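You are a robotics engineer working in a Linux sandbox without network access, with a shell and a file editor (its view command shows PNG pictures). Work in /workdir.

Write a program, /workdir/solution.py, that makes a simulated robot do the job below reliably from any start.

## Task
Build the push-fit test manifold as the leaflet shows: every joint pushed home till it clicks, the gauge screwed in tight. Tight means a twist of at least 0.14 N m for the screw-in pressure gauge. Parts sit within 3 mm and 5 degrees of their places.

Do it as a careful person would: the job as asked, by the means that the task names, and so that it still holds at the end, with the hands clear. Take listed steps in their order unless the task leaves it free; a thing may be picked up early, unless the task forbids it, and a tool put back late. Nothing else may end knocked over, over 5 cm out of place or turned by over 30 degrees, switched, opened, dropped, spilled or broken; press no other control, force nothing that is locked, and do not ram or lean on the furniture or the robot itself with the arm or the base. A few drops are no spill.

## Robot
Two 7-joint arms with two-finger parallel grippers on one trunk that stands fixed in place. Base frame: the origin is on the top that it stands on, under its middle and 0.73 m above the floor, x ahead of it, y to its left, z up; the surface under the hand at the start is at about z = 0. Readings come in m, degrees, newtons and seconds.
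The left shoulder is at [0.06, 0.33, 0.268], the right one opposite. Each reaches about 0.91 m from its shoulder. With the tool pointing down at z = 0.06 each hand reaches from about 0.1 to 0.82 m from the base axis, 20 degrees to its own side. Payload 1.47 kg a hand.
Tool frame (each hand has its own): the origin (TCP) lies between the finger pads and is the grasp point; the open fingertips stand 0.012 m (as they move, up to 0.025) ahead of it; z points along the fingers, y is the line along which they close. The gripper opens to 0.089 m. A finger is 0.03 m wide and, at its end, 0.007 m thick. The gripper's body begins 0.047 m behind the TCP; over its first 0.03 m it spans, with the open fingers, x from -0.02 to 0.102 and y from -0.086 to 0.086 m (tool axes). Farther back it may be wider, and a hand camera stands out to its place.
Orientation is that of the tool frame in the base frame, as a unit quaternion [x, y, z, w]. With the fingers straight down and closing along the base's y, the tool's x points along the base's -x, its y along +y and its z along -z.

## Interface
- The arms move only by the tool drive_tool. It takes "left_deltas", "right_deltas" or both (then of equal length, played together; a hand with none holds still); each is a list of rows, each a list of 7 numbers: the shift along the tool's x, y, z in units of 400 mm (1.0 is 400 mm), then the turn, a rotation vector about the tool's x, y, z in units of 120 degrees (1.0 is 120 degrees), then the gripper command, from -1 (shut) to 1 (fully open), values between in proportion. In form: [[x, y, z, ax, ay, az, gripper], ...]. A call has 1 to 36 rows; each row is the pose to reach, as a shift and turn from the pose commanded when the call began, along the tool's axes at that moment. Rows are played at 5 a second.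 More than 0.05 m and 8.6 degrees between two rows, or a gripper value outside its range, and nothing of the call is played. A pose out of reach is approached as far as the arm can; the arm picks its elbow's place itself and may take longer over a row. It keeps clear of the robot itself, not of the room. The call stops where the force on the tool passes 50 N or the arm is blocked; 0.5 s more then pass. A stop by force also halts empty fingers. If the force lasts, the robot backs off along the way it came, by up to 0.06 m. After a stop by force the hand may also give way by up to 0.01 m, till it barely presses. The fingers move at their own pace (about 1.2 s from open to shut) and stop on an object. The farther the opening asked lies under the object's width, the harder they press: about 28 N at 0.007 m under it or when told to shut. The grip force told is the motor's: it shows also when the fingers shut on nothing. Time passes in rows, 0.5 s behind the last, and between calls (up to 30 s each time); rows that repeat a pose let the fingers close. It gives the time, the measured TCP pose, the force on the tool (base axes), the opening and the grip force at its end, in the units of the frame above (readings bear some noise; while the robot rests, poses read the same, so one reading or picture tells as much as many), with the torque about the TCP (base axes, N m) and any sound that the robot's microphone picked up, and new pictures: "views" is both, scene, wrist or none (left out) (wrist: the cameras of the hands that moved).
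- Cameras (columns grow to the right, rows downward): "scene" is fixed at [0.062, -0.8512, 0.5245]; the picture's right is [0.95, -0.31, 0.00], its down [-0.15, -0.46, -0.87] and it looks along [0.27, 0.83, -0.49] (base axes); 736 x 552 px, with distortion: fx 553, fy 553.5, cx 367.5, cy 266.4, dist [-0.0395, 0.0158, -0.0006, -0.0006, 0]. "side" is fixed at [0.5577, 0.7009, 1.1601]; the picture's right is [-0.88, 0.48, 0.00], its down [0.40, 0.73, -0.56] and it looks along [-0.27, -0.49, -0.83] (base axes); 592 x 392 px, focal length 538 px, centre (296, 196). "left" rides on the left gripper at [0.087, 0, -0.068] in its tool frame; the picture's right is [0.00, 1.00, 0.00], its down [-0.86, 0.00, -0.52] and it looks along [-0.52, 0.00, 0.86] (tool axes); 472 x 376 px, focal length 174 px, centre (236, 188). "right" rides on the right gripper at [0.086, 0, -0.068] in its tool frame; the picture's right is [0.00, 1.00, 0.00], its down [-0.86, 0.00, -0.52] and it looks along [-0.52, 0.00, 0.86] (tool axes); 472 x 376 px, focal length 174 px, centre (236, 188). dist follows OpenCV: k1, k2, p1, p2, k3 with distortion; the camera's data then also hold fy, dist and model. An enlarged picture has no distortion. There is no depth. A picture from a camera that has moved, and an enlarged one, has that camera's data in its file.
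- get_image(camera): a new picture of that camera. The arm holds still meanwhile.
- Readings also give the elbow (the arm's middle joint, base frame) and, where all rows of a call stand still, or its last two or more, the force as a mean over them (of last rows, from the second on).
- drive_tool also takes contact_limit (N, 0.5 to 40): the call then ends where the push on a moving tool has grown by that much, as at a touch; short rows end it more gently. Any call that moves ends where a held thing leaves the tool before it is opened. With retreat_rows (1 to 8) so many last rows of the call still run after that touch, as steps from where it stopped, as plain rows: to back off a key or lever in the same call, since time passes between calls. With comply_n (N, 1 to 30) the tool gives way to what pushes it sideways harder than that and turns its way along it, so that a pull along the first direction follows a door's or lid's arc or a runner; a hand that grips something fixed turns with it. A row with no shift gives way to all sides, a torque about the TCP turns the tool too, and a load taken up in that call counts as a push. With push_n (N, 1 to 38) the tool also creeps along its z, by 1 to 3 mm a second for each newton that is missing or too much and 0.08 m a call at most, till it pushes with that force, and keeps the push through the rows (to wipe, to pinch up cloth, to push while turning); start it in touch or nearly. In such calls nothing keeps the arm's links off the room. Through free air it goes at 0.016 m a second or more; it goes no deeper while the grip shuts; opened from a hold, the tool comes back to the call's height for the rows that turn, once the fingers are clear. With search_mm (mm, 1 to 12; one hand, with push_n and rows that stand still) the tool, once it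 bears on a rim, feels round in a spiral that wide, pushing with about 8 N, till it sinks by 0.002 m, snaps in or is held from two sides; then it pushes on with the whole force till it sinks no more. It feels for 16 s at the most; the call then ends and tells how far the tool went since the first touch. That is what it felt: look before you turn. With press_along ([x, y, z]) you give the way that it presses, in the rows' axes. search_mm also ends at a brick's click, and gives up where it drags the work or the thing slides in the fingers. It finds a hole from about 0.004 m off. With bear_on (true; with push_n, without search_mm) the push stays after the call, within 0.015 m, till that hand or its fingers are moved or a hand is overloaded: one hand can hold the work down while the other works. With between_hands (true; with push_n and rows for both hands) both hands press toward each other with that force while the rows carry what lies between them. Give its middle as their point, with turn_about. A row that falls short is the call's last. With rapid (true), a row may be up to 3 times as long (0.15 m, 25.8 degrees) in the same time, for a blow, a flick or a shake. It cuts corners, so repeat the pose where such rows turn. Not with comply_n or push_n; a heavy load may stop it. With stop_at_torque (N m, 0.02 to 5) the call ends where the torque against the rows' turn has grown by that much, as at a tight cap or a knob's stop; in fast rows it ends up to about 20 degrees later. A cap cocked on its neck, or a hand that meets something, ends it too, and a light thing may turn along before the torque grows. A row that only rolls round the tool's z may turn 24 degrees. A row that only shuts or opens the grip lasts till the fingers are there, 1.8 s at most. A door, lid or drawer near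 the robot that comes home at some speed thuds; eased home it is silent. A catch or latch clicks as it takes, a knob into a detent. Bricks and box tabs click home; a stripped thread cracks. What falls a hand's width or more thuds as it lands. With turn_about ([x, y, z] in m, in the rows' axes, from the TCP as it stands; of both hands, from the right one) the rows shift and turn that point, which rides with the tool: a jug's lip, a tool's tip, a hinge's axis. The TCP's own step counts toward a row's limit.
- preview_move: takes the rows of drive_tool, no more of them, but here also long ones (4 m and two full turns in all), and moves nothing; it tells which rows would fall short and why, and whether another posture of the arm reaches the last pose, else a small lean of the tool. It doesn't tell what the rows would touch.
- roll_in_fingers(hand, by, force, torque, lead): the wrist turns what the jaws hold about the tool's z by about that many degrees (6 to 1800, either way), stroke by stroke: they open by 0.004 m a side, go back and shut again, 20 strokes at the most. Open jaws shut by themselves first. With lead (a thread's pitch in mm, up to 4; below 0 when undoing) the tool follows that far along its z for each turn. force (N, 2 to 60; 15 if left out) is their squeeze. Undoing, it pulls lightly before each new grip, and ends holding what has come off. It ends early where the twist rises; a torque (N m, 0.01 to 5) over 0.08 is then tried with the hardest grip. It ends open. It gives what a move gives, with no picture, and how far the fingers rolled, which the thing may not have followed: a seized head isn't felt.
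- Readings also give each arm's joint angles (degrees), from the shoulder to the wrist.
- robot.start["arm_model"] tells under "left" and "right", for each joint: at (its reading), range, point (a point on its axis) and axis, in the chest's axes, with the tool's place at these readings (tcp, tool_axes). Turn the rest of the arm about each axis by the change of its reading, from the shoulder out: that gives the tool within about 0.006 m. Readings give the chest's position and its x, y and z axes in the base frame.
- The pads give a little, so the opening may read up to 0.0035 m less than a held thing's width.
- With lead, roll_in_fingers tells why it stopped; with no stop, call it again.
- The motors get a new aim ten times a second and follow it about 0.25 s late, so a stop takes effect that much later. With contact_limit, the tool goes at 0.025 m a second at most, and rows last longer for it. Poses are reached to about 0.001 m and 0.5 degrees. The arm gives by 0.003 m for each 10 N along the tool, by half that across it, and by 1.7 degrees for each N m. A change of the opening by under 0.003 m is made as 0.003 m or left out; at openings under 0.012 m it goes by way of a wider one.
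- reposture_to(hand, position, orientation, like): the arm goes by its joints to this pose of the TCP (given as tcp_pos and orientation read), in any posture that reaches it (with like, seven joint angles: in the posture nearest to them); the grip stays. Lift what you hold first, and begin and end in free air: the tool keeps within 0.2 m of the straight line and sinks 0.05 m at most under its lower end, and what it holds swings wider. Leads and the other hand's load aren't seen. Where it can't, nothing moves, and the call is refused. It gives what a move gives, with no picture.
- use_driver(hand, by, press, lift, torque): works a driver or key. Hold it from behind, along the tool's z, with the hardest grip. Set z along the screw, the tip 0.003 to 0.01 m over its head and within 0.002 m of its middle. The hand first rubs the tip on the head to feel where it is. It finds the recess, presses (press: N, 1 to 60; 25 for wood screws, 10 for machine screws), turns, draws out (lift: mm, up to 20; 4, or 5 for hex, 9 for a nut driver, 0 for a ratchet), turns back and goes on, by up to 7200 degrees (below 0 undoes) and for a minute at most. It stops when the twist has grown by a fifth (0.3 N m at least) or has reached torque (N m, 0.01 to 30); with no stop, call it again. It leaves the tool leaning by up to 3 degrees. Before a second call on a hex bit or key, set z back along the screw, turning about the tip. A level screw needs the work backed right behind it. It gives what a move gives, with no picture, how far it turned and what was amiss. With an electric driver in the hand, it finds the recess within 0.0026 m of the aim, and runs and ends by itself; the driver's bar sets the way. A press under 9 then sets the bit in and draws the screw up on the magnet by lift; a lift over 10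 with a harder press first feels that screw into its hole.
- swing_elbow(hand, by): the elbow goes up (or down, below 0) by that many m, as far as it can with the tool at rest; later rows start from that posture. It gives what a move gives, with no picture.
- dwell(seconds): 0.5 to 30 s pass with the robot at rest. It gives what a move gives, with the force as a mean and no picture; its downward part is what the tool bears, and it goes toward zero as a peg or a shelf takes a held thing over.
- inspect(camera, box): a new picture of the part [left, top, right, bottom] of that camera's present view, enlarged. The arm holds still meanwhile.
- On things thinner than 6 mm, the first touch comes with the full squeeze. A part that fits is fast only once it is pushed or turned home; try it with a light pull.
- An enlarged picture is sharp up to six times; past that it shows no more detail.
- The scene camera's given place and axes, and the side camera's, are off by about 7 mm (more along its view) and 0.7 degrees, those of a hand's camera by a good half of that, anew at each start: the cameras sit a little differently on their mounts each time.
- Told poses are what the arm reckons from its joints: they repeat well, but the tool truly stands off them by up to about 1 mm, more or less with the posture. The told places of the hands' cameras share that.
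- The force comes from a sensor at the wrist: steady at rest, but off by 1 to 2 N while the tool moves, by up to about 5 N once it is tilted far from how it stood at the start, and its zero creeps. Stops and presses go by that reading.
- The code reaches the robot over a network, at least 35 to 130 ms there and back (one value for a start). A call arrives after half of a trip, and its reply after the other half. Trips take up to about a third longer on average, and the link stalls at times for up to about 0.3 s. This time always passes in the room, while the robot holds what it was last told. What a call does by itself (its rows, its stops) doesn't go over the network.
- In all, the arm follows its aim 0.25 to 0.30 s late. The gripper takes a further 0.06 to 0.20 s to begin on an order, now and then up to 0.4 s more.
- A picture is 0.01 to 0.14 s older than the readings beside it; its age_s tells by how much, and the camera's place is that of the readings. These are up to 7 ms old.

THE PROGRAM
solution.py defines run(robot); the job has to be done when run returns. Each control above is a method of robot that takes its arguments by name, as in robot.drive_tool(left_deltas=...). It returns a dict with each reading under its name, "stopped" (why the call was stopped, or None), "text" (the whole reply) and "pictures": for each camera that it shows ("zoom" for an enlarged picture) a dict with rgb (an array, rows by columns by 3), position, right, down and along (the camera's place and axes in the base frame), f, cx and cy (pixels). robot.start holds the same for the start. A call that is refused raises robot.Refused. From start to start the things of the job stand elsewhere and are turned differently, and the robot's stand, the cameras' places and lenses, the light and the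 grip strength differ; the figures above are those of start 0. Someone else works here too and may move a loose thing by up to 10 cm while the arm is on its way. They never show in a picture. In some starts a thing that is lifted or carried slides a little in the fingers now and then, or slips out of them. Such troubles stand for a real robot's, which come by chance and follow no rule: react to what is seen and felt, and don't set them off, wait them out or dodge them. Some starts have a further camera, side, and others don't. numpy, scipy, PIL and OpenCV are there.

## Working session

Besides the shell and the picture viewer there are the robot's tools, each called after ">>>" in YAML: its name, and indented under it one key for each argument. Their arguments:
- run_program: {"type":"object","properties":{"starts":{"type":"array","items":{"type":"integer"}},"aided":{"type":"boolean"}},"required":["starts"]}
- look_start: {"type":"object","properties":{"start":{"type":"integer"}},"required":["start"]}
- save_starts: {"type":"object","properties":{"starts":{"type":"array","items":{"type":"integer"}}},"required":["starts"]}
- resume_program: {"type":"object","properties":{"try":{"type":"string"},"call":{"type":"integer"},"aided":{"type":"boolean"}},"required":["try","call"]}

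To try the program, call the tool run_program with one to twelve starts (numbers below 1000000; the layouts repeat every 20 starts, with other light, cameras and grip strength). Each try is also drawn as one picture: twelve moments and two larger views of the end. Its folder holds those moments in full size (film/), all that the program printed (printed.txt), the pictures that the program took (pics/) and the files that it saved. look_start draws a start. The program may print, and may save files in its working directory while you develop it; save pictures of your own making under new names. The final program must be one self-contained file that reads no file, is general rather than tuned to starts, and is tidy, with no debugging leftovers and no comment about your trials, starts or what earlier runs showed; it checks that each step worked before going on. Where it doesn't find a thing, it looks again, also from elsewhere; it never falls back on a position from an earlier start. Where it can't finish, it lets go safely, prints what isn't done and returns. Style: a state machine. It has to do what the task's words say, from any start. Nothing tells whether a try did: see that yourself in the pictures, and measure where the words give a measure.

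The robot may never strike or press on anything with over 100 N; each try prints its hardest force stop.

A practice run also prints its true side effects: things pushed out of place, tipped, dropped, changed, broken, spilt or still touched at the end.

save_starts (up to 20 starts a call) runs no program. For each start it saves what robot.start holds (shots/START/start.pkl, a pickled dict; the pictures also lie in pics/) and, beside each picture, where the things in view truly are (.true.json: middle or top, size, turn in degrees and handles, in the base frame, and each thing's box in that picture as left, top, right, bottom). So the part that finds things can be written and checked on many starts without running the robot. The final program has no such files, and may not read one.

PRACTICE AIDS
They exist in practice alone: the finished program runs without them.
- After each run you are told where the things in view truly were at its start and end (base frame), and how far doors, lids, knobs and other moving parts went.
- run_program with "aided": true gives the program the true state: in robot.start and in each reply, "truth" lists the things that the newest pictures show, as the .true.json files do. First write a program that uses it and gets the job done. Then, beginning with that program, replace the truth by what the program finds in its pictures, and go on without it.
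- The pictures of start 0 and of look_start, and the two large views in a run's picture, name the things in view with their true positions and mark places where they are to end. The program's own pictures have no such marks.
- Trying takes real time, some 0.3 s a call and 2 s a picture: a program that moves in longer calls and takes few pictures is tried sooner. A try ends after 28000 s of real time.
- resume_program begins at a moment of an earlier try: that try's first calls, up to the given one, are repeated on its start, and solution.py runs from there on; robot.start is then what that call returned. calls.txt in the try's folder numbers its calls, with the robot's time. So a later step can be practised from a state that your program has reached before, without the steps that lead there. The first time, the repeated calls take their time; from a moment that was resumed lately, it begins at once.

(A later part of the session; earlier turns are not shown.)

```bash
cd /workdir; cat src/50_bench.py
```

```text
# ---------------------------------------------------------------------------
# The bench: where everything is believed to be, and finding it in pictures
# ---------------------------------------------------------------------------

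# The leaflet's steps in their order: each part, and the tee or part that it goes into or onto.
STEPS = {'red pipe': 'red', 'blue pipe': 'blue', 'green pipe': 'green', 'gauge fitting': 'red pipe',
         'gauge': 'gauge fitting', 'relief valve': 'green pipe', 'shut-off valve': 'blue pipe',
         'yellow pipe': 'shut-off valve', 'stop end': 'yellow pipe'}
SOCKET_DEPTH, THREAD_DEPTH = 0.020, 0.011
SEARCH_ORDER = ('red pipe', 'green pipe', 'blue pipe', 'gauge', 'shut-off valve', 'relief valve', 'yellow pipe',
                'gauge fitting', 'stop end')
LIKELY, FAINT = 0.1, -0.05  # the least match scores that count as a sighting, and as worth a closer look


def is_pipe(part):
    return part.name.endswith('pipe')


def is_gauge(part):
    return part.name == 'gauge'


def has_lever(part):
    return part.name == 'shut-off valve'


def lying(heading):
    return turn('z', heading) @ turn('y', 90)


def cue_colour(part):
    return part.name.split()[0] if is_pipe(part) else 'white'


@dataclass
class Joint:
    """Where a part goes: the middle of the mouth it meets, and how deep the two overlap when home."""
    host: Body
    mouth: np.ndarray
    depth: float
    heading: float      # of the dots' side, which the shut-off valve's lever must face

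    def place(self, height, heading=0.0):
        """The pose of an upright part whose end stands so high above the mouth."""
        return shift(*self.mouth + height * UP) @ turn('z', heading)


class Bench:
    def __init__(self):
        self.parts, self.fixtures = make_parts(), make_fixtures()
        self.extent = np.array([[-0.1, -0.6], [0.65, 0.6]])     # the table's corners, till it has been seen
        self.surveyed, self.mounted, self.last_seen = False, set(), {}

    def known(self, *without):
        bodies = list(self.fixtures.values()) + list(self.parts.values())
        return [body for body in bodies if body.pose is not None and body not in without]

    def solids(self, *without):
        (_, right), (back, left) = self.extent / MM
        wide, tall = (-2000, 2000), (-100, 2000)
        room = [box(wide, wide, (-100, 0)), box((back, 2000), wide, tall), box((-2000, -330), wide, tall),
                box(wide, (left + 50, 2000), tall), box(wide, (-2000, right - 50), tall)]
        if not self.surveyed:
            room = [box(wide, wide, (-100, 140)), box((380, 2000), (-450, 450), (0, 265)), box((650, 2000), wide, tall)]
        return room + MAST + [solid for body in self.known(*without) for solid in body.placed_solids()]

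    def joint(self, part):
        manifold, name = self.fixtures['manifold'], STEPS[part.name]
        if name in TEES:
            host, mouth = manifold, (manifold.pose @ spot(0, TEES[name], TEE_TOP))[:3, 3]
        else:
            host, below = self.parts[name], self.joint(self.parts[name])
            mouth = below.mouth + (host.length - below.depth) * UP
        return Joint(host, mouth, THREAD_DEPTH if is_gauge(part) else SOCKET_DEPTH, bearing(-manifold.pose[:3, 0]))

    @contextmanager
    def at_turn_of(self, part):
        """The bench as it will be when the steps before this part's are done."""
        earlier = [self.parts[name] for name in list(STEPS)[len(self.mounted):list(STEPS).index(part.name)]]
        poses = [each.pose for each in earlier]
        for each in earlier:
            joint = self.joint(each)
            each.pose = joint.place(-joint.depth, joint.heading)
        try:
            yield
        finally:
            for each, pose in zip(earlier, poses):
                each.pose = pose

    def on_table(self, place, border=0.0):
        return bool(((place[:2] > self.extent[0] + border) & (place[:2] < self.extent[1] - border)).all())

    def over(self, name, place, border=0.0):
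        """Whether the place lies over the fixture's base, widened by the border."""
        fixture = self.fixtures[name]
        if fixture.pose is None:
            return False
        base = fixture.placed_solids()[0]
        return bool((np.abs(carry(inverse(base.pose), place))[:2] < base.half[:2] + border).all())

    def floor(self, place):
        """The height of what a thing at this place rests on."""
        for name in ('board', 'rack', 'manifold'):
            if self.over(name, place):
                base = self.fixtures[name].solids[0]
                return base.pose[2, 3] + base.half[2]
        return 0.0

    def find_table(self, views):
        places = []
        for view in views:
            coarse = (view.shares()[0][::6, ::6] > 0.8).astype(np.uint8)
            coarse &= view.tone[::6, ::6, 1] - view.tone[::6, ::6, 0] > 0.6 * (view.lens.table[1] - view.lens.table[0])
            _, labels, stats, _ = cv2.connectedComponentsWithStats(cv2.erode(coarse, np.ones((3, 3), np.uint8)))
            large = 1 + np.flatnonzero(stats[1:, cv2.CC_STAT_AREA] > 0.03 * coarse.sum())
            places += [view.at_height(6.0 * pixel[::-1], 0)[:2] for pixel in np.argwhere(np.isin(labels, large))[::5]]
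        self.extent = np.percentile(places, (0.05, 99.95), axis=0) + [[-0.015], [0.015]]

    def find_fixture(self, name, views):
        """Searches the views for the fixture and fits it. Says whether it was found."""
        body, sightings = self.fixtures[name], []
        known = self.known(body)
        for view in views:
            if name == 'leaflet':
                places = [(x, y, 0) for x in (0.38, 0.5, 0.62) for y in (-0.24, -0.12, 0, 0.12, 0.24)]
                headings, window, grain = range(-24, 25, 6), 0.07, 0.005
            else:
                cue, area, height = ('red', 6e-5, 0.05) if name == 'manifold' else ('wood', 3e-3, 0.01)
                places = [place for place in blobs(view, cue, known, area, height) if self.on_table(place)][:5]
                headings, window, grain = range(0, 180 if name == 'rack' else 360, 5), 0.045, 0.004
            for x, y, _ in places:
                guesses = [shift(x, y) @ turn('z', heading) for heading in headings]
                sightings.append(best(match(view, body, guesses, known, window, grain)) + (view,))
        if not sightings:
            return False
        score, pose, view = best(sightings)
        guesses = [pose @ turn('z', half + heading) for heading in range(-4, 5)
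                   for half in ((0, 180) if name == 'board' else (0,))]
        score, pose = best(match(view, body, guesses, known, 0.015, 0.002))
        if score < LIKELY:
            return False
        body.pose = pose
        fit([(view, body)], [Unknown(body, 'pose', (8, 8, 0), (0, 0, 3), pose)], known, (5, 2.5, 1.2))
        return True

    def stances(self, part, place, any_way):
        """The ways the part may rest with its middle over the place: those it is laid out in, or any."""
        floor, levered, stands = self.floor(place), has_lever(part), part.name in ('gauge', 'stop end')
        poses = []
        if stands or any_way:
            poses += [part.about_middle((*place[:2], floor + part.length / 2), turn('z', heading) @ turn('x', flip))
                      for flip in (0, 180)[:1 + any_way] for heading in range(0, 360, 20 if levered else 360)]
        if any_way or not stands:
            rolls = (-69, 69, -115, 115, 180)[:5 if any_way else 2] if levered else (0,)
            poses += [part.about_middle((*place[:2], floor + part.radius), lying(heading) @ turn('z', roll))
                      for heading in range(0, 360, 10) for roll in rolls]
        return poses

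    def staged_stances(self, part, place):
        """The ways to set the part down on purpose."""
        poses = [shift(*place[:2])] if part.name in ('gauge', 'stop end', 'gauge fitting') else []
        return poses + [part.about_middle((*place[:2], part.radius), lying(heading)) for heading in range(0, 360, 30)]

    def sunk(self, pose):
        """How much of a part at the pose is hidden in a hole of the rack."""
        return max(0, self.floor(pose[:3, 3]) - pose[2, 3]) if pose[2, 2] > 0.9 else 0

    def likeness(self, part, view, guesses, window, grain):
        """(score, pose) of the best guess for the part."""
        part.sunk = self.sunk(guesses[0])
        return best(match(view, part, guesses, self.known(part), window, grain))

    def resemblance(self, part, view):
        """The match score of the part just where it is believed to be."""
        return self.likeness(part, view, [part.pose], 0.001, 0.0007)[0]

    def sightings(self, part, view, any_way):
        """(score, pose, view) for each place in the view that may show the part."""
        rack, found = self.fixtures['rack'], []
        if is_pipe(part):
            for hole in RACK_HOLES:
                pose = shift(*(rack.pose @ spot(*hole, RACK_FLOOR))[:3, 3])
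                if view.shows(pose[:3, 3]):
                    found.append(self.likeness(part, view, [pose], 0.004, 0.0007) + (view,))
            if not any_way and part.name != 'yellow pipe':
                return found
        places = blobs(view, cue_colour(part), self.known(part), 4e-5 if is_pipe(part) else 1.5e-4, 0.02)
        for place in [place for place in places if self.on_table(place)][:8]:
            window = 0.03 if part.length < 0.08 else 0.05
            found.append(self.likeness(part, view, self.stances(part, place, any_way), window, 0.0012) + (view,))
        return found

    def find_part(self, part, views):
        """Searches the views for the loose part, resting as it is laid out, and fits it."""
        fitted = [(0, None, 0)]
        for score, pose, view in ranked(sighting for view in views for sighting in self.sightings(part, view, False))[:4]:
            if score > LIKELY:
                _, part.pose = self.likeness(part, view, [pose], 0.002, 0.0007)
                support = self.settle(part, view)
                fitted += [(score + support, part.pose, part.sunk)] * (support > 0.5 and score + support > 0.8)
        _, part.pose, part.sunk = best(fitted)

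    def pin_down(self, part, views, place):
        """Finds the part near the place in views from two sides, however it has come to rest."""
        eyes, known, middle = np.array([view.pose[:3, 3] for view in views]), self.known(part), part.length / 2 * UP
        guesses = [part.about_middle(place, axes @ turn('z', roll))
                   for axes in directions(220) for roll in range(0, 360, 72 if has_lever(part) else 360)]
        part.sunk, found = 0, []
        for window, grain, spread in ((0.04, 0.0015, 7), (0.008, 0.0009, 0)):
            found = []
            for results in zip(*(match(view, part, guesses, known, window, grain) for view in views)):
                scores, poses = zip(*results)
                place, miss = triangulate(eyes, np.array([carry(pose, middle) for pose in poses]))
                found.append((np.mean(scores) - 30 * miss, part.about_middle(place, frame(axes=poses[0][:3, :3]))))
            guesses = [pose @ shift(*middle) @ turn(axis, angle) @ shift(*-middle) for _, pose in ranked(found)[:8]
                       for axis, angle in (('z', 0), ('x', spread), ('x', -spread), ('y', spread), ('y', -spread),
                                           ('z', 24), ('z', -24))]
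        fitted, told = [], [view.told for view in views]
        for _, part.pose in ranked(found)[:12:2]:
            part.sunk = self.sunk(part.pose)
            unknowns = [Unknown(part, 'pose', 4, (6, 6, 25), part.pose @ shift(*middle))]
            unknowns += [Unknown(view, 'told', 0.7, 0.1, view.told) for view in views]
            support = np.mean(fit([(view, part) for view in views], unknowns, known, (2.5, 1.2, 0.6, 0.3)))
            score = np.mean([self.resemblance(part, view) for view in views])
            fitted.append((support + score, support, part.pose, part.sunk))
            for view, pose in zip(views, told):
                view.told = pose
        rating, support, part.pose, part.sunk = best(fitted)
        if self.ground(part) < -0.02 or part.middle()[2] < 0 or rating < 0.6 or support < 0.45:
            part.pose = None
        return part.pose is not None

    def confirm(self, part, view, leniency=0.0):
        """Looks for the part close to where it is believed to be, and fits it anew. Says whether it is there."""
        def rated(guesses, window, bonus):
            _, pose = self.likeness(part, view, guesses, window, 0.0009)
            _, part.pose = self.likeness(part, view, [pose], 0.002, 0.0007)
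            support = self.settle(part, view)
            return support + self.resemblance(part, view) + bonus, support, part.pose, part.sunk

        roughly_known = part.name not in self.last_seen and part.sunk < 0.01
        stances = self.stances(part, part.middle(), True)
        fitted = [rated([part.pose], 0.006, 0.05)] + ([rated(stances, 0.014, 0)] if roughly_known else [])
        rating, support, part.pose, part.sunk = best(fitted)
        if part.sunk < 0.01:
            rating, support, part.pose, part.sunk = best([best(fitted), rated([part.reversed()], 0.002, 0.02)])
        if support < 0.45 - leniency or rating < 0.4 - 3 * leniency:
            self.lose(part)
        return part.pose is not None

    def lose(self, part):
        self.last_seen[part.name], part.pose = part.middle() * (1, 1, 0), None

    def loose(self):
        return [self.parts[name] for name in SEARCH_ORDER if name not in self.mounted]

    def missing(self):
        return [part for part in self.loose() if part.pose is None]

    def ground(self, part):
        """Lets a part that seems to hover or sink in a little rest on its floor. Gives how far it hovered."""
        corners = carry(part.pose, np.vstack([piece.corners[::3] for piece in part.pieces]))
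        hover = min(corner[2] - self.floor(corner) for corner in corners[np.argsort(corners[:, 2])[:40]])
        part.pose = lifted(part.pose, -hover * (abs(hover) < 0.004))
        return hover

    def settle(self, part, *views):
        """Fits a resting part to the views. Gives the share of its outline that the first bears out."""
        middle, axis = part.middle(), part.pose[:3, 2]
        even = not any(self.floor(part.point(share * part.length)) for share in (0, 0.5, 1)) and middle[2] < 0.002 + part.radius
        if even and is_pipe(part):
            part.pose = part.about_middle(middle, lying(bearing(axis)))
        self.ground(part)
        if abs(axis[2]) > 0.7:
            unknown = Unknown(part, 'pose', (4, 4, 0.3), (0.2, 0.2, 15), shift(*middle))
        else:
            tilt = 6 if not even else 0.2 if is_pipe(part) else 3
            unknown = Unknown(part, 'pose', (4, 4, 0.2 if even else 2), (20, tilt, 8), shift(*middle) @ turn('z', bearing(axis)))
        return fit([(view, part) for view in views], [unknown], self.known(), (2, 1, 0.5, 0.3))[0]
```

```bash
cd /workdir; cat src/60_hand.py
```

```text
# ---------------------------------------------------------------------------
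# The hands: commands, readings and pictures
# ---------------------------------------------------------------------------

RISE = 0.035        # the way out from a part leads up by this much, then back along the fingers


def way_out(poses, distance):
    return lifted(poses, min(distance, RISE)) @ shift(z=-max(distance - RISE, 0))


class Link:
    """Passes calls to the robot and keeps the newest readings."""

    def __init__(self, robot):
        self.robot, self.reading, self.clicks = robot, dict(robot.start), 0

    def call(self, control, **arguments):
        try:
            reply = getattr(self.robot, control)(**arguments)
        except self.robot.Refused as refusal:
            raise NoWay(f'{control} was refused: {refusal}') from refusal
        self.reading.update(reply)
        heard = [line for line in reply['text'].splitlines() if line.startswith('heard')]
        self.clicks += any('snap' in line or 'click' in line for line in heard)
        return reply


def as_piece(solid, colour, spare=0):
    x, y, z = (solid.half + solid.bulge) / MM + spare
    if solid.bulge:
        return lathe(colour, (-z, 0.5 * x), (-0.5 * z, x), (0.5 * z, x), (z, 0.5 * x), sides=10, at=solid.pose)
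    if solid.round:
        return lathe(colour, (-z, x), (z, x), sides=14, at=solid.pose)
    return block(colour, (-x, x), (-y, y), (-z, z), at=solid.pose)


def finger_solids(side, opening):
    """A finger's pad, the block behind it and the room that its links take, in the tool frame."""
    half, tip = opening / 2 / MM, fingertip(opening) / MM
    return [box((-15, 15), side * np.array([half, half + 7]), (tip - 39, tip)),
            box((-9, 9), side * np.array([half + 1, half + 14]), (tip - 50, tip - 9)),
            box((-16, 16), side * np.array([half + 2, 90]), (-70, tip - 35))]


class GripUnknown(Unknown):
    def __init__(self, hand, shifts, turns, anchor):
        super().__init__(hand, 'in_tool', shifts, turns, anchor)
        self.tool = hand.pose

    def put(self, amounts):
        super().put(amounts)
        self.owner.load.pose = self.tool @ self.owner.in_tool


class Hand:
    def __init__(self, link, side):
        self.link, self.side, self.other = link, side, None
        self.arm, self.lens = Arm(link.reading, side), Lens()
        picture = link.reading['pictures'][side]
        self.focal, self.centre = picture['f'], np.array([picture['cx'], picture['cy']])
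        self.picture_size = np.array(picture['rgb'].shape[1::-1])
        self.aim = self.pose                # the pose last commanded
        self.opening = FULL_OPENING         # the opening last commanded
        self.rest = None                    # the posture in which it waits, out of the other's way
        self.load = self.in_tool = None     # the held part and its pose in the tool frame
        self.span = 0.0                     # the held part's width between the pads
        self.entered = None                 # the move that it is in the middle of
        self.idle_force = np.zeros(3)       # what the force sensor reads in free air

    def read(self, name):
        return np.array(self.link.reading[f'{self.side}_{name}'])

    @property
    def pose(self):
        return frame(self.read('tcp_pos'), Rotation.from_quat(self.read('orientation')).as_matrix())

    @property
    def posture(self):
        return np.radians(self.read('joint angles'))

    @property
    def width(self):
        return float(self.read('width'))

    @property
    def force(self):
        return self.read('contact_force') - self.idle_force

    def tare(self):
        self.idle_force = self.read('contact_force')

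    def is_near(self, move):
        return (np.linalg.norm((self.pose - move.above)[:3, 3]) < 0.03 and np.abs(self.posture - move.posture).max() < 0.6
                and np.linalg.norm(rotation_vector(inverse(self.pose) @ move.above)) < 22)

    def holds(self):
        return self.load is not None and self.width > self.span - 0.007

    def confirm_hold(self):
        if not self.holds():
            raise Setback(f'the {self.load.name} slipped out')

    def spheres(self):
        gripper = gripper_spheres(self.width)
        return gripper if self.load is None else np.vstack([gripper, load_spheres(self.load, self.in_tool)])

    def solids(self, posture=None, spare=SELF_GAP):
        """This arm as an obstacle for the other: its column and links, and as the last three its fingers."""
        posture = self.posture if posture is None else posture
        centres, radii = self.arm.spheres(posture)
        bulky = gripper_spheres(self.width)
        bulky = np.vstack([bulky[bulky[:, 3] > 0.02], [(0, y, -0.015 - 0.4 * abs(y), 0.043) for y in (-0.05, 0, 0.05)]])
        centres, radii = np.vstack([centres, place_spheres(self.arm.tcp(posture), bulky)]), np.r_[radii, bulky[:, 3]]
        radii[:5] += spare      # the others are generous as they are
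        return ((self.arm.berth if spare else self.arm.column)
                + [Solid(shift(*centre), np.zeros(3), False, radius) for centre, radius in zip(centres, radii)])

    def update(self):
        if self.load is not None:
            self.load.pose = self.pose @ self.in_tool

    def play(self, poses, **options):
        """Plays the poses as rows. Says whether they were played to the end."""
        back, grip = inverse(self.aim), float(np.clip(2 * self.opening / FULL_OPENING - 1, -1, 1))
        rows = [[*((back @ pose)[:3, 3] / 0.4).tolist(), *(rotation_vector(back @ pose) / 120).tolist(), grip]
                for pose in poses]
        reply = self.link.call('drive_tool', **{f'{self.side}_deltas': rows}, **options)
        whole = not reply['stopped'] and 'out of reach' not in reply['text']
        self.aim = poses[-1] if whole and 'push_n' not in options else self.pose
        self.update()
        return whole

    def move(self, goal, stride=0.04, rest=0, **options):
        """Goes straight to the goal, by the stride each row, and rests there for so many rows."""
        start = self.aim
        way, twist = goal[:3, 3] - start[:3, 3], np.radians(rotation_vector(inverse(start) @ goal))
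        count = max(1, int(np.ceil(max(np.linalg.norm(way) / stride, np.degrees(np.linalg.norm(twist)) / 8))))
        poses = [shift(*way * share) @ start @ nudge(np.r_[0, 0, 0, twist * share])
                 for share in np.r_[np.arange(1, count + 1) / count, np.ones(rest)]]
        batch = max(1, min(36, int(170 / max(np.degrees(np.linalg.norm(twist)) / count, 1))))
        return all(self.play(poses[first:first + batch], **options) for first in range(0, len(poses), batch))

    def go(self, goal, **options):
        """A move that has to arrive."""
        if not self.move(goal, **options):
            raise Setback(f'the {self.side} hand was stopped short: {self.link.reading["stopped"] or "out of reach"}')

    def roll(self, **options):
        """Rolls what is between the fingers. Gives the reason why that stopped, or None."""
        reply = self.link.call('roll_in_fingers', hand=self.side, **options)
        self.aim, self.opening = self.pose, self.width
        return reply['stopped']

    def reposture(self, posture, pose):
        reply = self.link.call('reposture_to', hand=self.side, position=pose[:3, 3].tolist(),
                               orientation=Rotation.from_matrix(pose[:3, :3]).as_quat().tolist(),
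                               like=np.degrees(posture).tolist())
        self.aim = self.pose if reply['stopped'] else pose
        self.update()
        if reply['stopped']:
            raise Setback(f'the {self.side} arm was stopped on its way: {reply["stopped"]}')

    def back_out(self):
        """Leaves the move that it is in: straight up, then back along the fingers."""
        move, self.entered = self.entered, None
        rise = min(move.above[2, 3], move.goal[2, 3] + RISE) - self.pose[2, 3]
        return (rise < 0.002 or self.move(lifted(self.aim, rise), stride=0.007)) and self.move(move.above, stride=0.02)

    def set_opening(self, opening):
        if abs(opening - self.opening) > 0.001:
            self.opening = opening
            self.play([self.aim])

    def take(self, part, grasp):
        """Shuts the fingers. The pads lay the part's axis along them and centre it, or lie flat on its lever."""
        self.set_opening(0)
        if abs(self.width + 0.001 - grasp.width) > 0.0045:
            raise Setback(f'the fingers closed to {self.width / MM:.0f} mm on the {part.name}')
        in_tool, aside, self.span = inverse(self.pose) @ part.pose, grasp.aside, grasp.width
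        axis = in_tool[:3, 2]
        if abs(axis[1]) < 0.7:
            held = carry(in_tool, UP * (-in_tool[:3, 3] @ axis))
            swing = nudge(np.r_[0, 0, 0, np.cross(axis, unit(axis * (1, 0, 1)))])
            in_tool = shift(*held * (1, 0, 1)) @ swing @ shift(*-held) @ in_tool
            if aside:
                in_tool = in_tool @ turn('z', bearing(in_tool[1, :2] * np.sign(in_tool[1, 0]))) @ shift(x=-aside)
        self.load, self.in_tool, part.front, part.sunk = part, in_tool, 2, 0
        self.update()

    def grip_unknown(self, shifts, turns):
        """How the load sits in the fingers: it can slide and turn between the pads, but hardly across them."""
        axis = self.in_tool[:3, 2]
        if abs(axis[1]) > 0.7:
            return GripUnknown(self, (shifts, 0.5, shifts), (0.25, turns, 0.25), np.eye(4))
        anchor = turn('y', np.degrees(np.arctan2(axis[0], axis[2])))
        anchor[:3, 3] = carry(self.in_tool, UP * (-self.in_tool[:3, 3] @ axis))
        return GripUnknown(self, (shifts, 0.5, shifts), (0.25, turns, 10), anchor)

    def find_load(self, views, others):
        """Fits the held part to the views. Gives how far it has slid, which is only as far as they bear out."""
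        part, before, ends = self.load, self.in_tool, np.outer((0, self.load.length), UP)

        def slide():
            return np.linalg.norm(carry(self.in_tool, ends) - carry(before, ends), axis=1)

        def attempt(start, shifts, turns, widths):
            self.in_tool = start
            self.update()
            support = np.mean(fit([(view, part) for view in views], [self.grip_unknown(shifts, turns)], others, widths))
            return support - min(12 * slide().mean(), 0.12), support, self.in_tool

        middle = carry(before, ends.mean(0))
        sight = unit((middle - CAMERA_IN_TOOL[:3, 3]) * (1, 0, 1))
        fits = [attempt(before, 3, 4, (2.5, 1.2, 0.6, 0.3)), attempt(before, 5, 10, (5, 2.5, 1.2, 0.6, 0.3))]
        fits += [attempt(shift(*depth * MM * sight) @ before, 1.5, 1.5, (1.2, 0.6, 0.3))
                 for depth in ((0, -3, 3, -6, 6) if len(views) > 1 else (0,))]
        if best(fits)[1] < 0.5:
            fits += [attempt(before @ shift(z=along), 4, 8, (3, 1.2, 0.6, 0.3)) for along in (-0.02, -0.01, 0.01, 0.02)]
        self.in_tool = best(fits)[2]
        depth = (carry(self.in_tool, ends.mean(0)) - middle) @ sight
        if len(views) == 1 and abs(depth) < 0.004:      # one picture tells depth no better than that
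            self.in_tool = shift(*-depth * sight) @ self.in_tool
        self.update()
        return slide().max()

    def let_go(self, opening=None):
        """Counts the load as gone, and opens the fingers if an opening is given."""
        if self.load is not None:
            self.load.front = 0
        self.load = self.in_tool = None
        self.set_opening(opening or self.opening)

    def gripper_seen_from(self, eye):
        """The fingers, before or behind what they hold, and the housing."""
        pose, bodies = self.pose, []
        for side in (-1, 1):
            *pad, links = map(as_piece, finger_solids(side, self.width), ('black', 'black', 'hidden'))
            beside = side * carry(inverse(pose), eye)[1] / (self.width / 2 + 0.001)
            bodies += [Body('finger', pad, [], pose=pose, front=3 if beside > 1 else 1),
                       Body('links', [links], [], pose=pose, front=3 if beside > -1 else 1)]
        return bodies + [Body('housing', [block('hidden', (-25, 25), (-54, 54), (-64, -42))], [], pose=pose, front=3)]

    def scenery(self):
        """What this hand's camera sees of the robot."""
        solids = MAST + self.solids(spare=0)[:len(self.arm.column) + 6] + self.other.solids(spare=0)[:-3]
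        robot = Body('robot', [as_piece(solid, 'hidden', 8) for solid in solids], [], pose=np.eye(4))
        eye = (self.pose @ CAMERA_IN_TOOL)[:3, 3]
        own = [replace(body, front=4) if self.load is None else body for body in self.gripper_seen_from(eye)]
        return [robot] + self.other.gripper_seen_from(eye) + own

    def zoom(self, box):
        return self.link.call('inspect', camera=self.side, box=[int(edge) for edge in box])['pictures']['zoom']

    def look(self, points, border):
        """An enlarged picture that takes in the points and a border (m) round them."""
        local = carry(inverse(self.pose @ CAMERA_IN_TOOL @ self.lens.correction), np.atleast_2d(points))
        depths = np.maximum(local[:, 2:], 0.02)
        pixels, spare = self.centre + self.focal * local[:, :2] / depths, self.focal * border / depths
        low, high = (pixels - spare).min(0), (pixels + spare).max(0)
        size = self.picture_size * np.clip(((high - low) / self.picture_size).max(), 1 / 6, 1)
        corner = np.clip((low + high - size) / 2, 0, self.picture_size - size)
        return View.of(self.zoom(np.r_[corner, corner + size]), self.lens, self.scenery())

    def overview(self, scale=3):
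        """The whole picture, with its upper middle pieced together from enlarged ones."""
        picture = self.link.call('get_image', camera=self.side)['pictures'][self.side]
        if not self.lens.white.any():
            ahead = np.array([(x, y, 0) for x in np.arange(0.12, 0.42, 0.004) for y in np.arange(-0.5, 0.5, 0.004)])
            pixels = View.of(picture, self.lens).project(ahead).astype(int)
            self.lens.balance(picture['rgb'], pixels[((pixels > 0) & (pixels < self.picture_size)).all(1)])
        whole = cv2.resize(picture['rgb'], None, fx=scale, fy=scale, interpolation=cv2.INTER_CUBIC).astype(np.float32)
        tile = self.picture_size // scale
        for column, row in itertools.product((-1, 0), (0, 1)):
            corner = np.array([self.picture_size[0] // 2 + column * tile[0], row * tile[1]])
            sharp = self.zoom(np.r_[corner, corner + tile])
            ratio = scale * picture['f'] / sharp['f']
            offset = (scale * np.array([picture['cx'], picture['cy']]) - 0.5
                      - ratio * (np.array([sharp['cx'], sharp['cy']]) - 0.5))
            patch = cv2.warpAffine(sharp['rgb'].astype(np.float32), np.c_[ratio * np.eye(2), offset], whole.shape[1::-1],
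                                   borderMode=cv2.BORDER_REPLICATE)
            area = np.s_[scale * corner[1]:scale * (corner[1] + tile[1]), scale * corner[0]:scale * (corner[0] + tile[0])]
            whole[area] = patch[area] * np.median(whole[area] / np.maximum(patch[area], 1))
        enlarged = {key: scale * picture[key] for key in ('f', 'cx', 'cy')}
        return View.of({**picture, **enlarged, 'rgb': whole}, self.lens, self.scenery())
```

```bash
cd /workdir; cat src/10_geometry.py src/20_shapes.py src/30_arm.py | cut -c1-200
```

```text
import itertools
from contextlib import contextmanager, suppress
from dataclasses import dataclass, field, replace

import cv2
import numpy as np
from scipy.spatial.transform import Rotation

MM = 0.001
UP = np.array([0.0, 0.0, 1.0])


class Setback(Exception):
    """A step did not come out as it should; the job takes stock and tries again."""


class NoWay(Setback):
    """The planner found no clear way, or the robot refused the one that it found."""


# ---------------------------------------------------------------------------
# Poses are 4 x 4 matrices; lengths are in metres unless a name says otherwise.
# ---------------------------------------------------------------------------

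def frame(origin=(0, 0, 0), axes=None):
    pose = np.eye(4)
    pose[:3, 3] = origin
    if axes is not None:
        pose[:3, :3] = axes
    return pose


def shift(x=0.0, y=0.0, z=0.0):
    return frame((x, y, z))


def turn(axis, degrees):
    return frame(axes=Rotation.from_euler(axis, degrees, degrees=True).as_matrix())


def lifted(poses, height):
    return shift(z=height) @ poses


def nudge(vector):
    """The pose for a shift (first three) and a rotation vector in radians (last three)."""
    return frame(vector[:3], cv2.Rodrigues(np.array(vector[3:], float))[0])


def inverse(pose):
    return frame(-pose[:3, 3] @ pose[:3, :3], pose[:3, :3].T)


def carry(pose, points):
    return np.asarray(points) @ pose[:3, :3].T + pose[:3, 3]


def unit(vector):
    return vector / np.maximum(np.linalg.norm(vector, axis=-1, keepdims=True), 1e-12)


def rotation_vector(pose):
    """In degrees."""
    return Rotation.from_matrix(pose[:3, :3]).as_rotvec(degrees=True)


def bearing(vector):
    return np.degrees(np.arctan2(vector[1], vector[0]))


def wrapped(degrees):
    return (degrees + 180.0) % 360.0 - 180.0


def rolled_like(pose, other):
    """The pose, rolled about its own z to come as close as it can to the other."""
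    return pose @ turn('z', -bearing(other[:3, :2].T @ pose[:3, 0]))


def lean(pose):
    """Degrees between the pose's z and straight up."""
    return np.degrees(np.arccos(np.clip(pose[2, 2], -1, 1)))


def directions(count):
    """Turns whose z axes spread evenly over the sphere."""
    slants = np.degrees(np.arccos(np.linspace(-1, 1, 2 * count + 1)[1::2]))
    return [turn('z', 137.5 * number) @ turn('y', slant) for number, slant in enumerate(slants)]


def triangulate(eyes, points):
    """Where the lines from the eyes through the points come nearest, and by how much they miss that place."""
    rays = unit(points - eyes)
    across = np.eye(3) - rays[:, :, None] * rays[:, None]
    place = np.linalg.lstsq(across.sum(0), (across @ eyes[..., None]).sum(0)[:, 0], rcond=None)[0]
    return place, np.linalg.norm(across @ (place - eyes)[..., None])


def tool_pose(position, yaw=0.0, pitch=0.0):
    """Fingers down. At yaw 0 the camera is on the robot's side; pitch leans the fingertips to it."""
    return shift(*position) @ turn('z', yaw) @ turn('y', 180 + pitch)


# ---------------------------------------------------------------------------
# What the kit looks like. A shape is a set of coloured convex pieces for the
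# cameras and a few coarse solids for keeping clear. Sizes are given in mm.
# ---------------------------------------------------------------------------

@dataclass
class Piece:
    corners: np.ndarray
    colour: str
    layer: int = 2      # lower layers are painted first, whatever their distance
    coaxial: bool = False


@dataclass
class Solid:
    pose: np.ndarray
    half: np.ndarray
    round: bool         # a cylinder along z, else a box
    bulge: float = 0.0  # it is thicker by this all round

    def moved(self, pose):
        return replace(self, pose=pose @ self.pose)


def lathe(colour, *profile, sides=36, at=np.eye(4), layer=2):
    """A convex turned piece along z; the profile is a series of (height, radius)."""
    angles = np.arange(sides) * 2 * np.pi / sides
    rings = [np.c_[r * np.cos(angles), r * np.sin(angles), np.full(sides, z)] for z, r in profile]
    return Piece(carry(at, np.vstack(rings) * MM), colour, layer, sides > 6 and np.allclose(at[:2, 2:], 0))


def hexagon(colour, bottom, top, radius):
    return lathe(colour, (bottom, radius), (top, radius), sides=6, at=turn('z', 30))


def block(colour, xs, ys, zs, at=np.eye(4), layer=2):
    return Piece(carry(at, np.array(list(itertools.product(xs, ys, zs))) * MM), colour, layer)


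def cylinder(radius, bottom, top, at=np.eye(4)):
    return Solid(at @ shift(z=(bottom + top) / 2 * MM), np.array([radius, 1e3, (top - bottom) / 2]) * MM, True)


def box(xs, ys, zs, at=np.eye(4)):
    spans = np.array([xs, ys, zs]) * MM
    return Solid(at @ shift(*spans.mean(1)), np.abs(spans[:, 1] - spans[:, 0]) / 2, False)


def spot(x, y, z=0.0):
    return shift(x * MM, y * MM, z * MM)


@dataclass(eq=False)
class Body:
    """A thing of the kit. A part's origin is the middle of the end that goes down, z its axis."""
    name: str
    pieces: list
    solids: list
    length: float = 0.0
    radius: float = 0.0
    grips: tuple = ()   # where the fingers may hold it: (from, to) along z, half the width, its middle's x
    pose: np.ndarray = None
    sunk: float = 0.0   # how much of its lower end is out of sight in a hole
    front: int = 0      # bodies with a higher number are painted over those with a lower one

    def point(self, height):
        return carry(self.pose, [0, 0, height])

    def middle(self):
        return self.point(self.length / 2)

    def about_middle(self, place, axes):
        """The pose that has the part's middle at the place."""
        return shift(*place) @ axes @ shift(z=-self.length / 2)

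    def reversed(self):
        """Its pose, were it turned end for end."""
        return self.pose @ shift(z=self.length) @ turn('x', 180)

    def placed_solids(self):
        return [solid.moved(self.pose) for solid in self.solids]


def socket_pieces(at=np.eye(4), collet='grey'):
    """The collet and ribbed nut of a push-fit socket whose mouth is at z = 0, facing down."""
    return [lathe('black', (-0.05, 7.9), at=at),
            lathe(collet, (0, 11), (3, 11), at=at),
            lathe('white', (3, 12.3), (4.2, 13.4), (16, 13.4), (18, 11.7), at=at)]


def make_pipe(colour, length, tape):
    pieces = [lathe('copper', (0, 7.5), (tape[0], 7.5)),
              lathe(colour, (tape[0], 7.6), (tape[1], 7.6)),
              lathe('copper', (tape[1], 7.5), (length, 7.5)),
              lathe('bore', (length + 0.05, 6.7)), lathe('bore', (-0.05, 6.7))]
    return Body(colour + ' pipe', pieces, [cylinder(7.5, 0, length)], length * MM, 7.5 * MM, ((0, length, 7.5, 0),))


def make_parts():
    lever_side, nut = spot(0, 0, 37) @ turn('y', 90), (4, 16, 13.3, 0)
    parts = [
        make_pipe('red', 130, (94, 106)),
        make_pipe('blue', 75, (39, 51)),
        make_pipe('green', 100, (64, 76)),
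        make_pipe('yellow', 60, (24.9, 36.9)),
        Body('gauge fitting',
             socket_pieces() + [lathe('white', (18, 11.7), (27, 11.7)),
                                hexagon('white', 27, 41, 13.6),
                                lathe('brass', (41.05, 8)), lathe('hidden', (41.1, 6.6))],
             [cylinder(13.5, 0, 41)], 41 * MM, 13.4 * MM, (nut, (27, 41, 12.9, 0))),
        Body('gauge',
             [lathe('brass', (0, 6.5), (12, 6.5)), lathe('brass', (12, 8), (20, 8)),
              lathe('black', (20, 24.5), (38, 24.5)), lathe('chrome', (38, 25), (43, 25)),
              lathe('white', (43.05, 22))],
             [cylinder(8, 0, 20), cylinder(25, 20, 43)], 43 * MM, 25 * MM, ((20, 43, 25, 0),)),
        Body('relief valve',
             socket_pieces() + [lathe('white', (18, 11.7), (26, 11.7)),
                                lathe('brass', (26, 11.2), (35, 11.2)),
                                lathe('brass', (35, 9), (58, 9)),
                                lathe('red', (58, 9.5), (59, 10.4), (66, 10.4), (68, 8.5))],
             [cylinder(13.4, 0, 36), cylinder(10.5, 36, 68)], 68 * MM, 13.4 * MM, (nut, (56, 68, 10.3, 0))),
        Body('shut-off valve',
             socket_pieces() + socket_pieces(spot(0, 0, 74) @ turn('x', 180))
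             + [lathe('white', (18, 11.7), (21, 11.7)), lathe('white', (53, 11.7), (56, 11.7)),
                lathe('white', (21, 11.6), (23, 12.9), (51, 12.9), (53, 11.6)),
                lathe('white', (12, 6.5), (18.8, 6.5), at=lever_side),
                block('blue', (18.8, 23.5), (-5, 5), (29.5, 66.5))],
             [cylinder(13.4, 0, 74), box((12, 24), (-5.5, 5.5), (29.5, 66.5))], 74 * MM, 13.4 * MM,
             (nut, (58, 70, 13.3, 0), (30, 51, 18.3, 5.4))),
        Body('stop end',
             socket_pieces() + [lathe('white', (18, 11.7), (26, 11.7), (28.5, 10.6), (31, 9.2))],
             [cylinder(13.4, 0, 31)], 31 * MM, 13.4 * MM, (nut,))]
    return {part.name: part for part in parts}


TEES = {'green': -95, 'red': 0, 'blue': 95}     # mm along the manifold's y; its dots lie toward -x
TEE_TOP = 72
BOARD_TOP = 5
PEGS = ((-45, 80), (-45, 0), (45, 80), (0, -80))
CUP = (45, 0)
RACK_HOLES = ((-40, -30), (-40, 30), (40, -30), (40, 30))
RACK_TOP, RACK_FLOOR = 22, 5


def make_fixtures():
    header = spot(0, 0, 36) @ turn('x', -90)
    pieces = [block('white', (-44, 44), (-184, 184), (0, 20), layer=0),
              lathe('copper', (-178, 7.5), (160, 7.5), at=header, layer=1),
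              lathe('brass', (160, 10), (178, 10), at=header), lathe('brass', (178, 4), (198, 4), at=header)]
    solids = [box((-44, 44), (-184, 184), (0, 20)), cylinder(14, -180, 185, header), cylinder(5, 185, 210, header)]
    for colour, y in TEES.items():
        pieces += [lathe(colour, (20, 7), at=spot(-31, y), layer=1),
                   lathe('white', (y - 33, 13), (y + 33, 13), at=header, layer=1.5)]
        pieces += socket_pieces(spot(0, y, TEE_TOP) @ turn('x', 180), colour)
        solids.append(cylinder(13.5, 20, TEE_TOP, spot(0, y)))
    manifold = Body('manifold', pieces, solids)

    board = Body('board',
                 [block('wood', (-75, 75), (-110, 110), (0, BOARD_TOP), layer=0),
                  lathe('wood', (5, 13.5), (14, 13.5), at=spot(*CUP)), lathe('bore', (14.05, 7), at=spot(*CUP))],
                 [box((-75, 75), (-110, 110), (-20, BOARD_TOP)), cylinder(13.5, 0, 15, spot(*CUP))]
                 + [cylinder(6.5, 0, 16, spot(*peg)) for peg in PEGS])

    rack_box = (-70, 70), (-60, 60), (0, RACK_TOP)
    holes = [lathe('bore', (RACK_TOP, 8.3), at=spot(*hole), layer=1) for hole in RACK_HOLES]
    rack = Body('rack', [block('wood', *rack_box, layer=0)] + holes, [box(*rack_box)])

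    sheet = turn('y', 27)
    leaflet = Body('leaflet', [block('white', (0, 1), (-210, 210), (0, 110), at=sheet),
                               block('hidden', (0, 1), (-210, 210), (110, 297), at=sheet)],
                   [box((-2, 60), (-213, 213), (0, 302), sheet), box((60, 200), (-213, 213), (0, 110)),
                    box((110, 200), (-213, 213), (0, 270))])
    return {body.name: body for body in (manifold, board, rack, leaflet)}


# ---------------------------------------------------------------------------
# The arms: kinematics (batched over postures, in radians) and keeping clear
# ---------------------------------------------------------------------------

FULL_OPENING = 0.0888
SELF_GAP = 0.018    # the robot will not come nearer to itself than this
CAMERA_IN_TOOL = frame((0.0865, 0, -0.067), np.transpose([(0, 1, 0), (-0.856, 0, -0.517), (-0.517, 0, 0.856)]))
MAST = [cylinder(52, 0, 70), box((-125, 72), (-35, 35), (0, 110)), box((-250, 20), (-25, 25), (0, 1200))]


def fingertip(opening):
    """How far the fingertips stand ahead of the TCP: the fingers swing on 55 mm links."""
    return np.sqrt(0.055 ** 2 - (opening / 2 - 0.0089) ** 2) - 0.030


def gripper_spheres(opening):
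    """Rows of (x, y, z, radius) in the tool frame; all but the pads bear a safety margin."""
    half, tip = opening / 2 / MM, fingertip(opening) / MM
    joint = np.array([half + 11, tip - 43])
    knuckle = np.array([60 + 0.45 * half, -42 - 0.5 * half])
    finger = [(x, half + 3.5, tip - back, 3.5) for x in (-11.5, -4, 4, 11.5) for back in (3.5, 11, 22, 33)]
    finger += [(x, half + 6.5, tip - back, 6.5) for x in (-3, 3) for back in (16.5, 27, 38)]
    finger += [(0, *(joint + share * (knuckle - joint)), 11) for share in (0, 0.33, 0.66, 0.9)]
    finger += [(0, 30, -65, 26), (0, 26, -100, 33), (0, 15, -140, 44)]
    rest = [(0, 0, -65, 26), (0, 0, -180, 52), (-43, 0, -103, 29), (93.5, 0, -82, 27), (70, 0, -103, 13),
            (52, 0, -117, 13)]
    return np.vstack([finger, np.multiply(finger, (1, -1, 1, 1)), rest]) * MM


def load_spheres(part, in_tool):
    """Spheres that cover a held part."""
    spheres = []
    for solid in part.solids:
        radius = solid.half[0] * (1 if solid.round else 1.4)
        span = max(solid.half[2] - 0.5 * radius, 0)
        heights = np.linspace(-span, span, 2 + int(2 * span / radius))
        spheres.append(np.c_[carry(in_tool @ solid.pose, np.outer(heights, UP)), np.full(len(heights), radius)])
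    return np.vstack(spheres)


def place_spheres(poses, spheres):
    return spheres[:, :3] @ np.swapaxes(poses[..., :3, :3], -1, -2) + poses[..., None, :3, 3]


def gap(solids, centres, radii, reach=0.05):
    """Least distance from each set of spheres (last axis) to the solids, up to reach."""
    flat = np.ascontiguousarray(centres.reshape(-1, 3).T, np.float32)
    sizes = np.broadcast_to(np.float32(radii), centres.shape[:-1]).ravel()
    least, lowest = np.full(len(sizes), reach, np.float32), flat[2] - sizes
    for solid in solids:
        half = solid.half[[0, 0, 2]] if solid.round else solid.half
        near = np.flatnonzero(lowest < np.float32(solid.pose[2, 3] + np.abs(solid.pose[2, :3]) @ half + solid.bulge + reach))
        back = np.float32(inverse(solid.pose))
        local = np.abs(back[:3, :3] @ flat.take(near, 1) + back[:3, 3:])
        if solid.round:
            local[0] = np.sqrt(local[0] ** 2 + local[1] ** 2)
        beyond = local - np.float32(solid.half[:, None])
        distance = np.sqrt((np.maximum(beyond, 0) ** 2).sum(0)) + np.minimum(beyond.max(0), 0)
        least[near] = np.minimum(least[near], distance - sizes[near] - np.float32(solid.bulge))
    return least.reshape(centres.shape[:-1]).min(-1).astype(float)


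class Arm:
    def __init__(self, start, side):
        model = start['arm_model'][side]
        chest = frame(start['chest position'], np.transpose(start['chest axes']))
        self.model_posture = np.radians(model['at'])
        self.low, self.high = np.radians(model['range']).T
        self.points = carry(chest, model['point'])
        self.axes = unit(np.array(model['axis']) @ chest[:3, :3].T)
        self.cross = np.cross(np.eye(3), self.axes[:, None])
        self.tool = chest @ frame(model['tcp'], Rotation.from_matrix(np.transpose(model['tool_axes'])).as_matrix())
        self.shoulder, upper, elbow, wrist = self.points[[1, 2, 3, 5]]
        forearm = wrist + self.axes[4] * ((elbow - wrist) @ self.axes[4])
        along = unit(upper - self.shoulder)
        self.link_spheres = (
            [(1, self.shoulder + out * self.axes[1] + up * along, 0.057) for out, up in ((0.068, 0), (0.066, 0.06), (0.04, 0.12))]
            + [(2, self.shoulder + share * (upper - self.shoulder), 0.066) for share in (0.55, 0.75)]
            + [(2, elbow, 0.095)]
            + [(3, forearm + share * (wrist - forearm), 0.062) for share in (0.15, 0.35, 0.55, 0.72, 0.87)]
            + [(4, wrist, 0.082)]
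            + [(6, carry(self.tool, [0, 0, -back]), 0.056) for back in (0.22, 0.265)])
        foot = shift(*self.shoulder[:2])
        self.column = [cylinder(64, 0, 12, foot), cylinder(52, 0, 200, foot), cylinder(58, 200, 320, foot),
                       box((-100, 0), (-35, 35), (0, 70), foot)]
        self.berth = [replace(solid, bulge=SELF_GAP) for solid in self.column[1:]] + self.column[:1]

    def links(self, postures):
        """How each link stands displaced from the model's posture: (..., 7, 4, 4)."""
        angles = (postures - self.model_posture)[..., None, None]
        rotations = np.eye(3) + np.sin(angles) * self.cross + (1 - np.cos(angles)) * (self.cross @ self.cross)
        links = np.zeros(postures.shape + (4, 4))
        links[..., :3, :3] = rotations
        links[..., :3, 3] = self.points - (rotations @ self.points[..., None])[..., 0]
        links[..., 3, 3] = 1
        for joint in range(1, 7):
            links[..., joint, :, :] = links[..., joint - 1, :, :] @ links[..., joint, :, :]
        return links

    def tcp(self, postures):
        return self.links(postures)[..., 6, :, :] @ self.tool

    def spheres(self, postures):
        links = self.links(postures)
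        centres = [links[..., link, :3, :3] @ centre + links[..., link, :3, 3] for link, centre, _ in self.link_spheres]
        return np.stack(centres, -2), np.array([radius for _, _, radius in self.link_spheres])

    def solve(self, goals, postures, rounds=8, free=np.ones(7)):
        """Least joint motion toward the goals, as the robot itself follows rows. Also: which arrived."""
        for _ in range(rounds):
            links = self.links(postures)
            tcp = links[:, 6] @ self.tool
            axes = (links[..., :3, :3] @ self.axes[..., None])[..., 0]
            points = (links[..., :3, :3] @ self.points[..., None])[..., 0] + links[..., :3, 3]
            jacobian = np.concatenate([np.cross(axes, tcp[:, None, :3, 3] - points), 0.3 * axes], -1) * free[:, None]
            twist = Rotation.from_matrix(goals[..., :3, :3] @ np.swapaxes(tcp[:, :3, :3], 1, 2)).as_rotvec()
            error = np.c_[goals[..., :3, 3] - tcp[:, :3, 3], 0.3 * twist]
            normal = np.swapaxes(jacobian, 1, 2) @ jacobian + 1e-4 * np.eye(6)
            step = (jacobian @ np.linalg.solve(normal, error[..., None]))[..., 0]
            postures = postures + step / np.maximum(1, np.abs(step).max(1, keepdims=True) / 0.6)
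        return postures, np.linalg.norm(error, axis=1) < 0.001

    def postures_for(self, goals):
        """Different postures that reach each goal, with the goal's index for each."""
        variants = np.radians([(0, -10, swivel, 120, roll, bend, 0) for swivel in (0, -50, 50)
                               for roll, bend in ((0, 70), (110, 70), (-110, 70))])
        index = np.repeat(np.arange(len(goals)), len(variants))
        seeds = np.tile(variants, (len(goals), 1))
        wrists = (goals @ [0, 0, -0.25, 1])[index, :3] - self.shoulder
        seeds[:, 0] = np.arctan2(wrists[:, 1], wrists[:, 0]) * np.sign(self.axes[0, 2]) - seeds[:, 2]
        apart = np.swapaxes(self.tcp(seeds), 1, 2)[:, :3, :3] @ goals[index, :3, :3]
        handedness = np.sign(self.axes[6] @ self.tool[:3, 2])
        seeds[:, 6] = handedness * np.arctan2(apart[:, 1, 0] - apart[:, 0, 1], apart[:, 0, 0] + apart[:, 1, 1])
        postures, arrived = self.solve(goals[index], seeds, 18, np.array([1, 1, 0, 1, 1, 1, 1.0]))
        postures = np.radians(wrapped(np.degrees(postures)))
        keep = np.flatnonzero(arrived & self.comfortable(postures))
        _, first = np.unique(np.c_[index[keep], np.round(postures[keep] / 0.1)], axis=0, return_index=True)
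        return postures[keep[first]], index[keep[first]]

    def comfortable(self, postures):
        """Away from the joints' stops, and neither elbow nor wrist stretched or folded."""
        degrees = np.degrees(postures)
        inside = ((postures > self.low + 0.12) & (postures < self.high - 0.12)).all(-1)
        return (inside & (np.abs(degrees[..., 0]) < 140) & (degrees[..., 3] > 25) & (degrees[..., 3] < 165)
                & (degrees[..., 5] > 12) & (degrees[..., 5] < 145))

    def strain(self, postures):
        """How awkward a posture is: 0 for an easy one, about 1 for a poor one."""
        degrees = np.degrees(postures)
        to_stop = np.degrees(np.minimum(postures - self.low, self.high - postures)).min(-1)
        return (np.abs(degrees[..., 2]) / 300 + np.maximum(0, 25 - to_stop) / 40
                + np.maximum(0, 40 - degrees[..., 5]) / 60 + np.maximum(0, degrees[..., 5] - 115) / 50
                + np.maximum(0, degrees[..., 3] - 145) / 40 + np.maximum(0, 50 - degrees[..., 3]) / 40)

    def clearance(self, postures, solids, hand_spheres):
        """Least gap of the arm and its hand to the solids and to the arm's own column and upper arm."""
        centres, radii = self.spheres(postures)
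        hand, sizes = place_spheres(self.tcp(postures), hand_spheres), hand_spheres[:, 3]
        bulky = sizes > 0.02
        own = np.linalg.norm(hand[..., bulky, None, :] - centres[..., None, :9, :], axis=-1)
        own += np.where(np.arange(9) < 3, -SELF_GAP, 0.02)
        return np.minimum.reduce([gap(solids, centres, radii), gap(solids + self.berth, hand, sizes),
                                  gap(self.berth, centres[..., 8:, :], radii[8:]),
                                  (own - sizes[bulky, None] - radii[:9]).min((-1, -2))])

    def route(self, start, end, solids, hand_spheres, random, direct=True):
        """Postures to pass on a clear way from start to end (the last is end), or None."""
        for margin, rounds in ((0.025, 150), (0.012, 500)):
            way = Wayfinder(self, np.array([start, end]), solids, hand_spheres, margin).find(random, rounds, direct)
            if way is not None:
                return way
        return None


class Wayfinder:
    """Joins two postures by legs that are straight in the joints, growing a tree of them from either end.
    The legs keep the margin; near an end they keep what room there is at that end."""

    def __init__(self, arm, ends, solids, hand_spheres, margin):
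        self.arm, self.ends, self.solids, self.hand_spheres, self.margin = arm, ends, solids, hand_spheres, margin
        self.places, self.room = arm.tcp(ends)[:, :3, 3], arm.clearance(ends, solids, hand_spheres)

    def is_clear(self, postures):
        away = np.linalg.norm(self.arm.tcp(postures)[:, None, :3, 3] - self.places, axis=-1)
        needed = np.minimum(self.margin, (self.room + 0.12 * away).min(1)) - 0.001
        return self.arm.clearance(postures, self.solids, self.hand_spheres) >= needed

    def glides(self, start, end):
        """Whether the leg is clear, and tame enough for reposture_to."""
        way = np.linspace(start, end, 3 + int(np.abs(end - start).max() / 0.04))
        places = self.arm.tcp(way)[:, :3, 3]
        chord = places[-1] - places[0]
        share = np.clip((places - places[0]) @ chord / max(chord @ chord, 1e-9), 0, 1)
        return bool(np.linalg.norm(places - places[0] - np.outer(share, chord), axis=1).max() < 0.17
                    and places[:, 2].min() > places[[0, -1], 2].min() - 0.04 and self.is_clear(way).all())

    def sprouts(self, root, aim, random):
        """Clear postures near the root, those with room and on the way to the aim first."""
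        pose = self.arm.tcp(root)
        drawn = [shift(z=up) @ pose @ shift(z=-back) for up, back in random.random((3, 2)) ** 2 * 0.16]
        postures = np.vstack([self.arm.solve(np.array(drawn), np.tile(root, (3, 1)), 4)[0],
                              root + random.random((16, 1)) ** 2 * (aim - root)
                              + random.normal(0, random.choice((0.08, 0.2, 0.45)), (16, 7))])
        postures = postures[self.arm.comfortable(postures)]
        room = self.arm.clearance(postures, self.solids, self.hand_spheres) if len(postures) else np.zeros(0)
        return postures[np.argsort(np.linalg.norm(postures - aim, axis=1) * random.random() - 40 * room)]

    def find(self, random, rounds, direct):
        if direct and self.glides(*self.ends):
            return [self.ends[1]]
        trees = [[[end]] for end in self.ends]      # each entry is a way from the tree's end
        for count in range(rounds):
            tree, other = trees[count % 2], trees[1 - count % 2]
            branch = tree[int(len(tree) * random.random() ** 0.6)]
            for posture in self.sprouts(branch[-1], other[random.integers(len(other))][-1], random)[:3]:
                if self.glides(branch[-1], posture):
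                    tree.append(branch + [posture])
                    nearest = min(other, key=lambda way: np.linalg.norm(way[-1] - posture))
                    if self.glides(posture, nearest[-1]):
                        way = tree[-1] + nearest[::-1]
                        return self.shortened(way[::-1] if count % 2 else way, direct)
                    break
        return None

    def shortened(self, way, direct):
        legs, here = [], 0
        while here < len(way) - 1:
            last = len(way) - 1 - (here == 0 and not direct)
            here = next((there for there in range(last, here + 1, -1) if self.glides(way[here], way[there])), here + 1)
            legs.append(way[here])
        return legs
```

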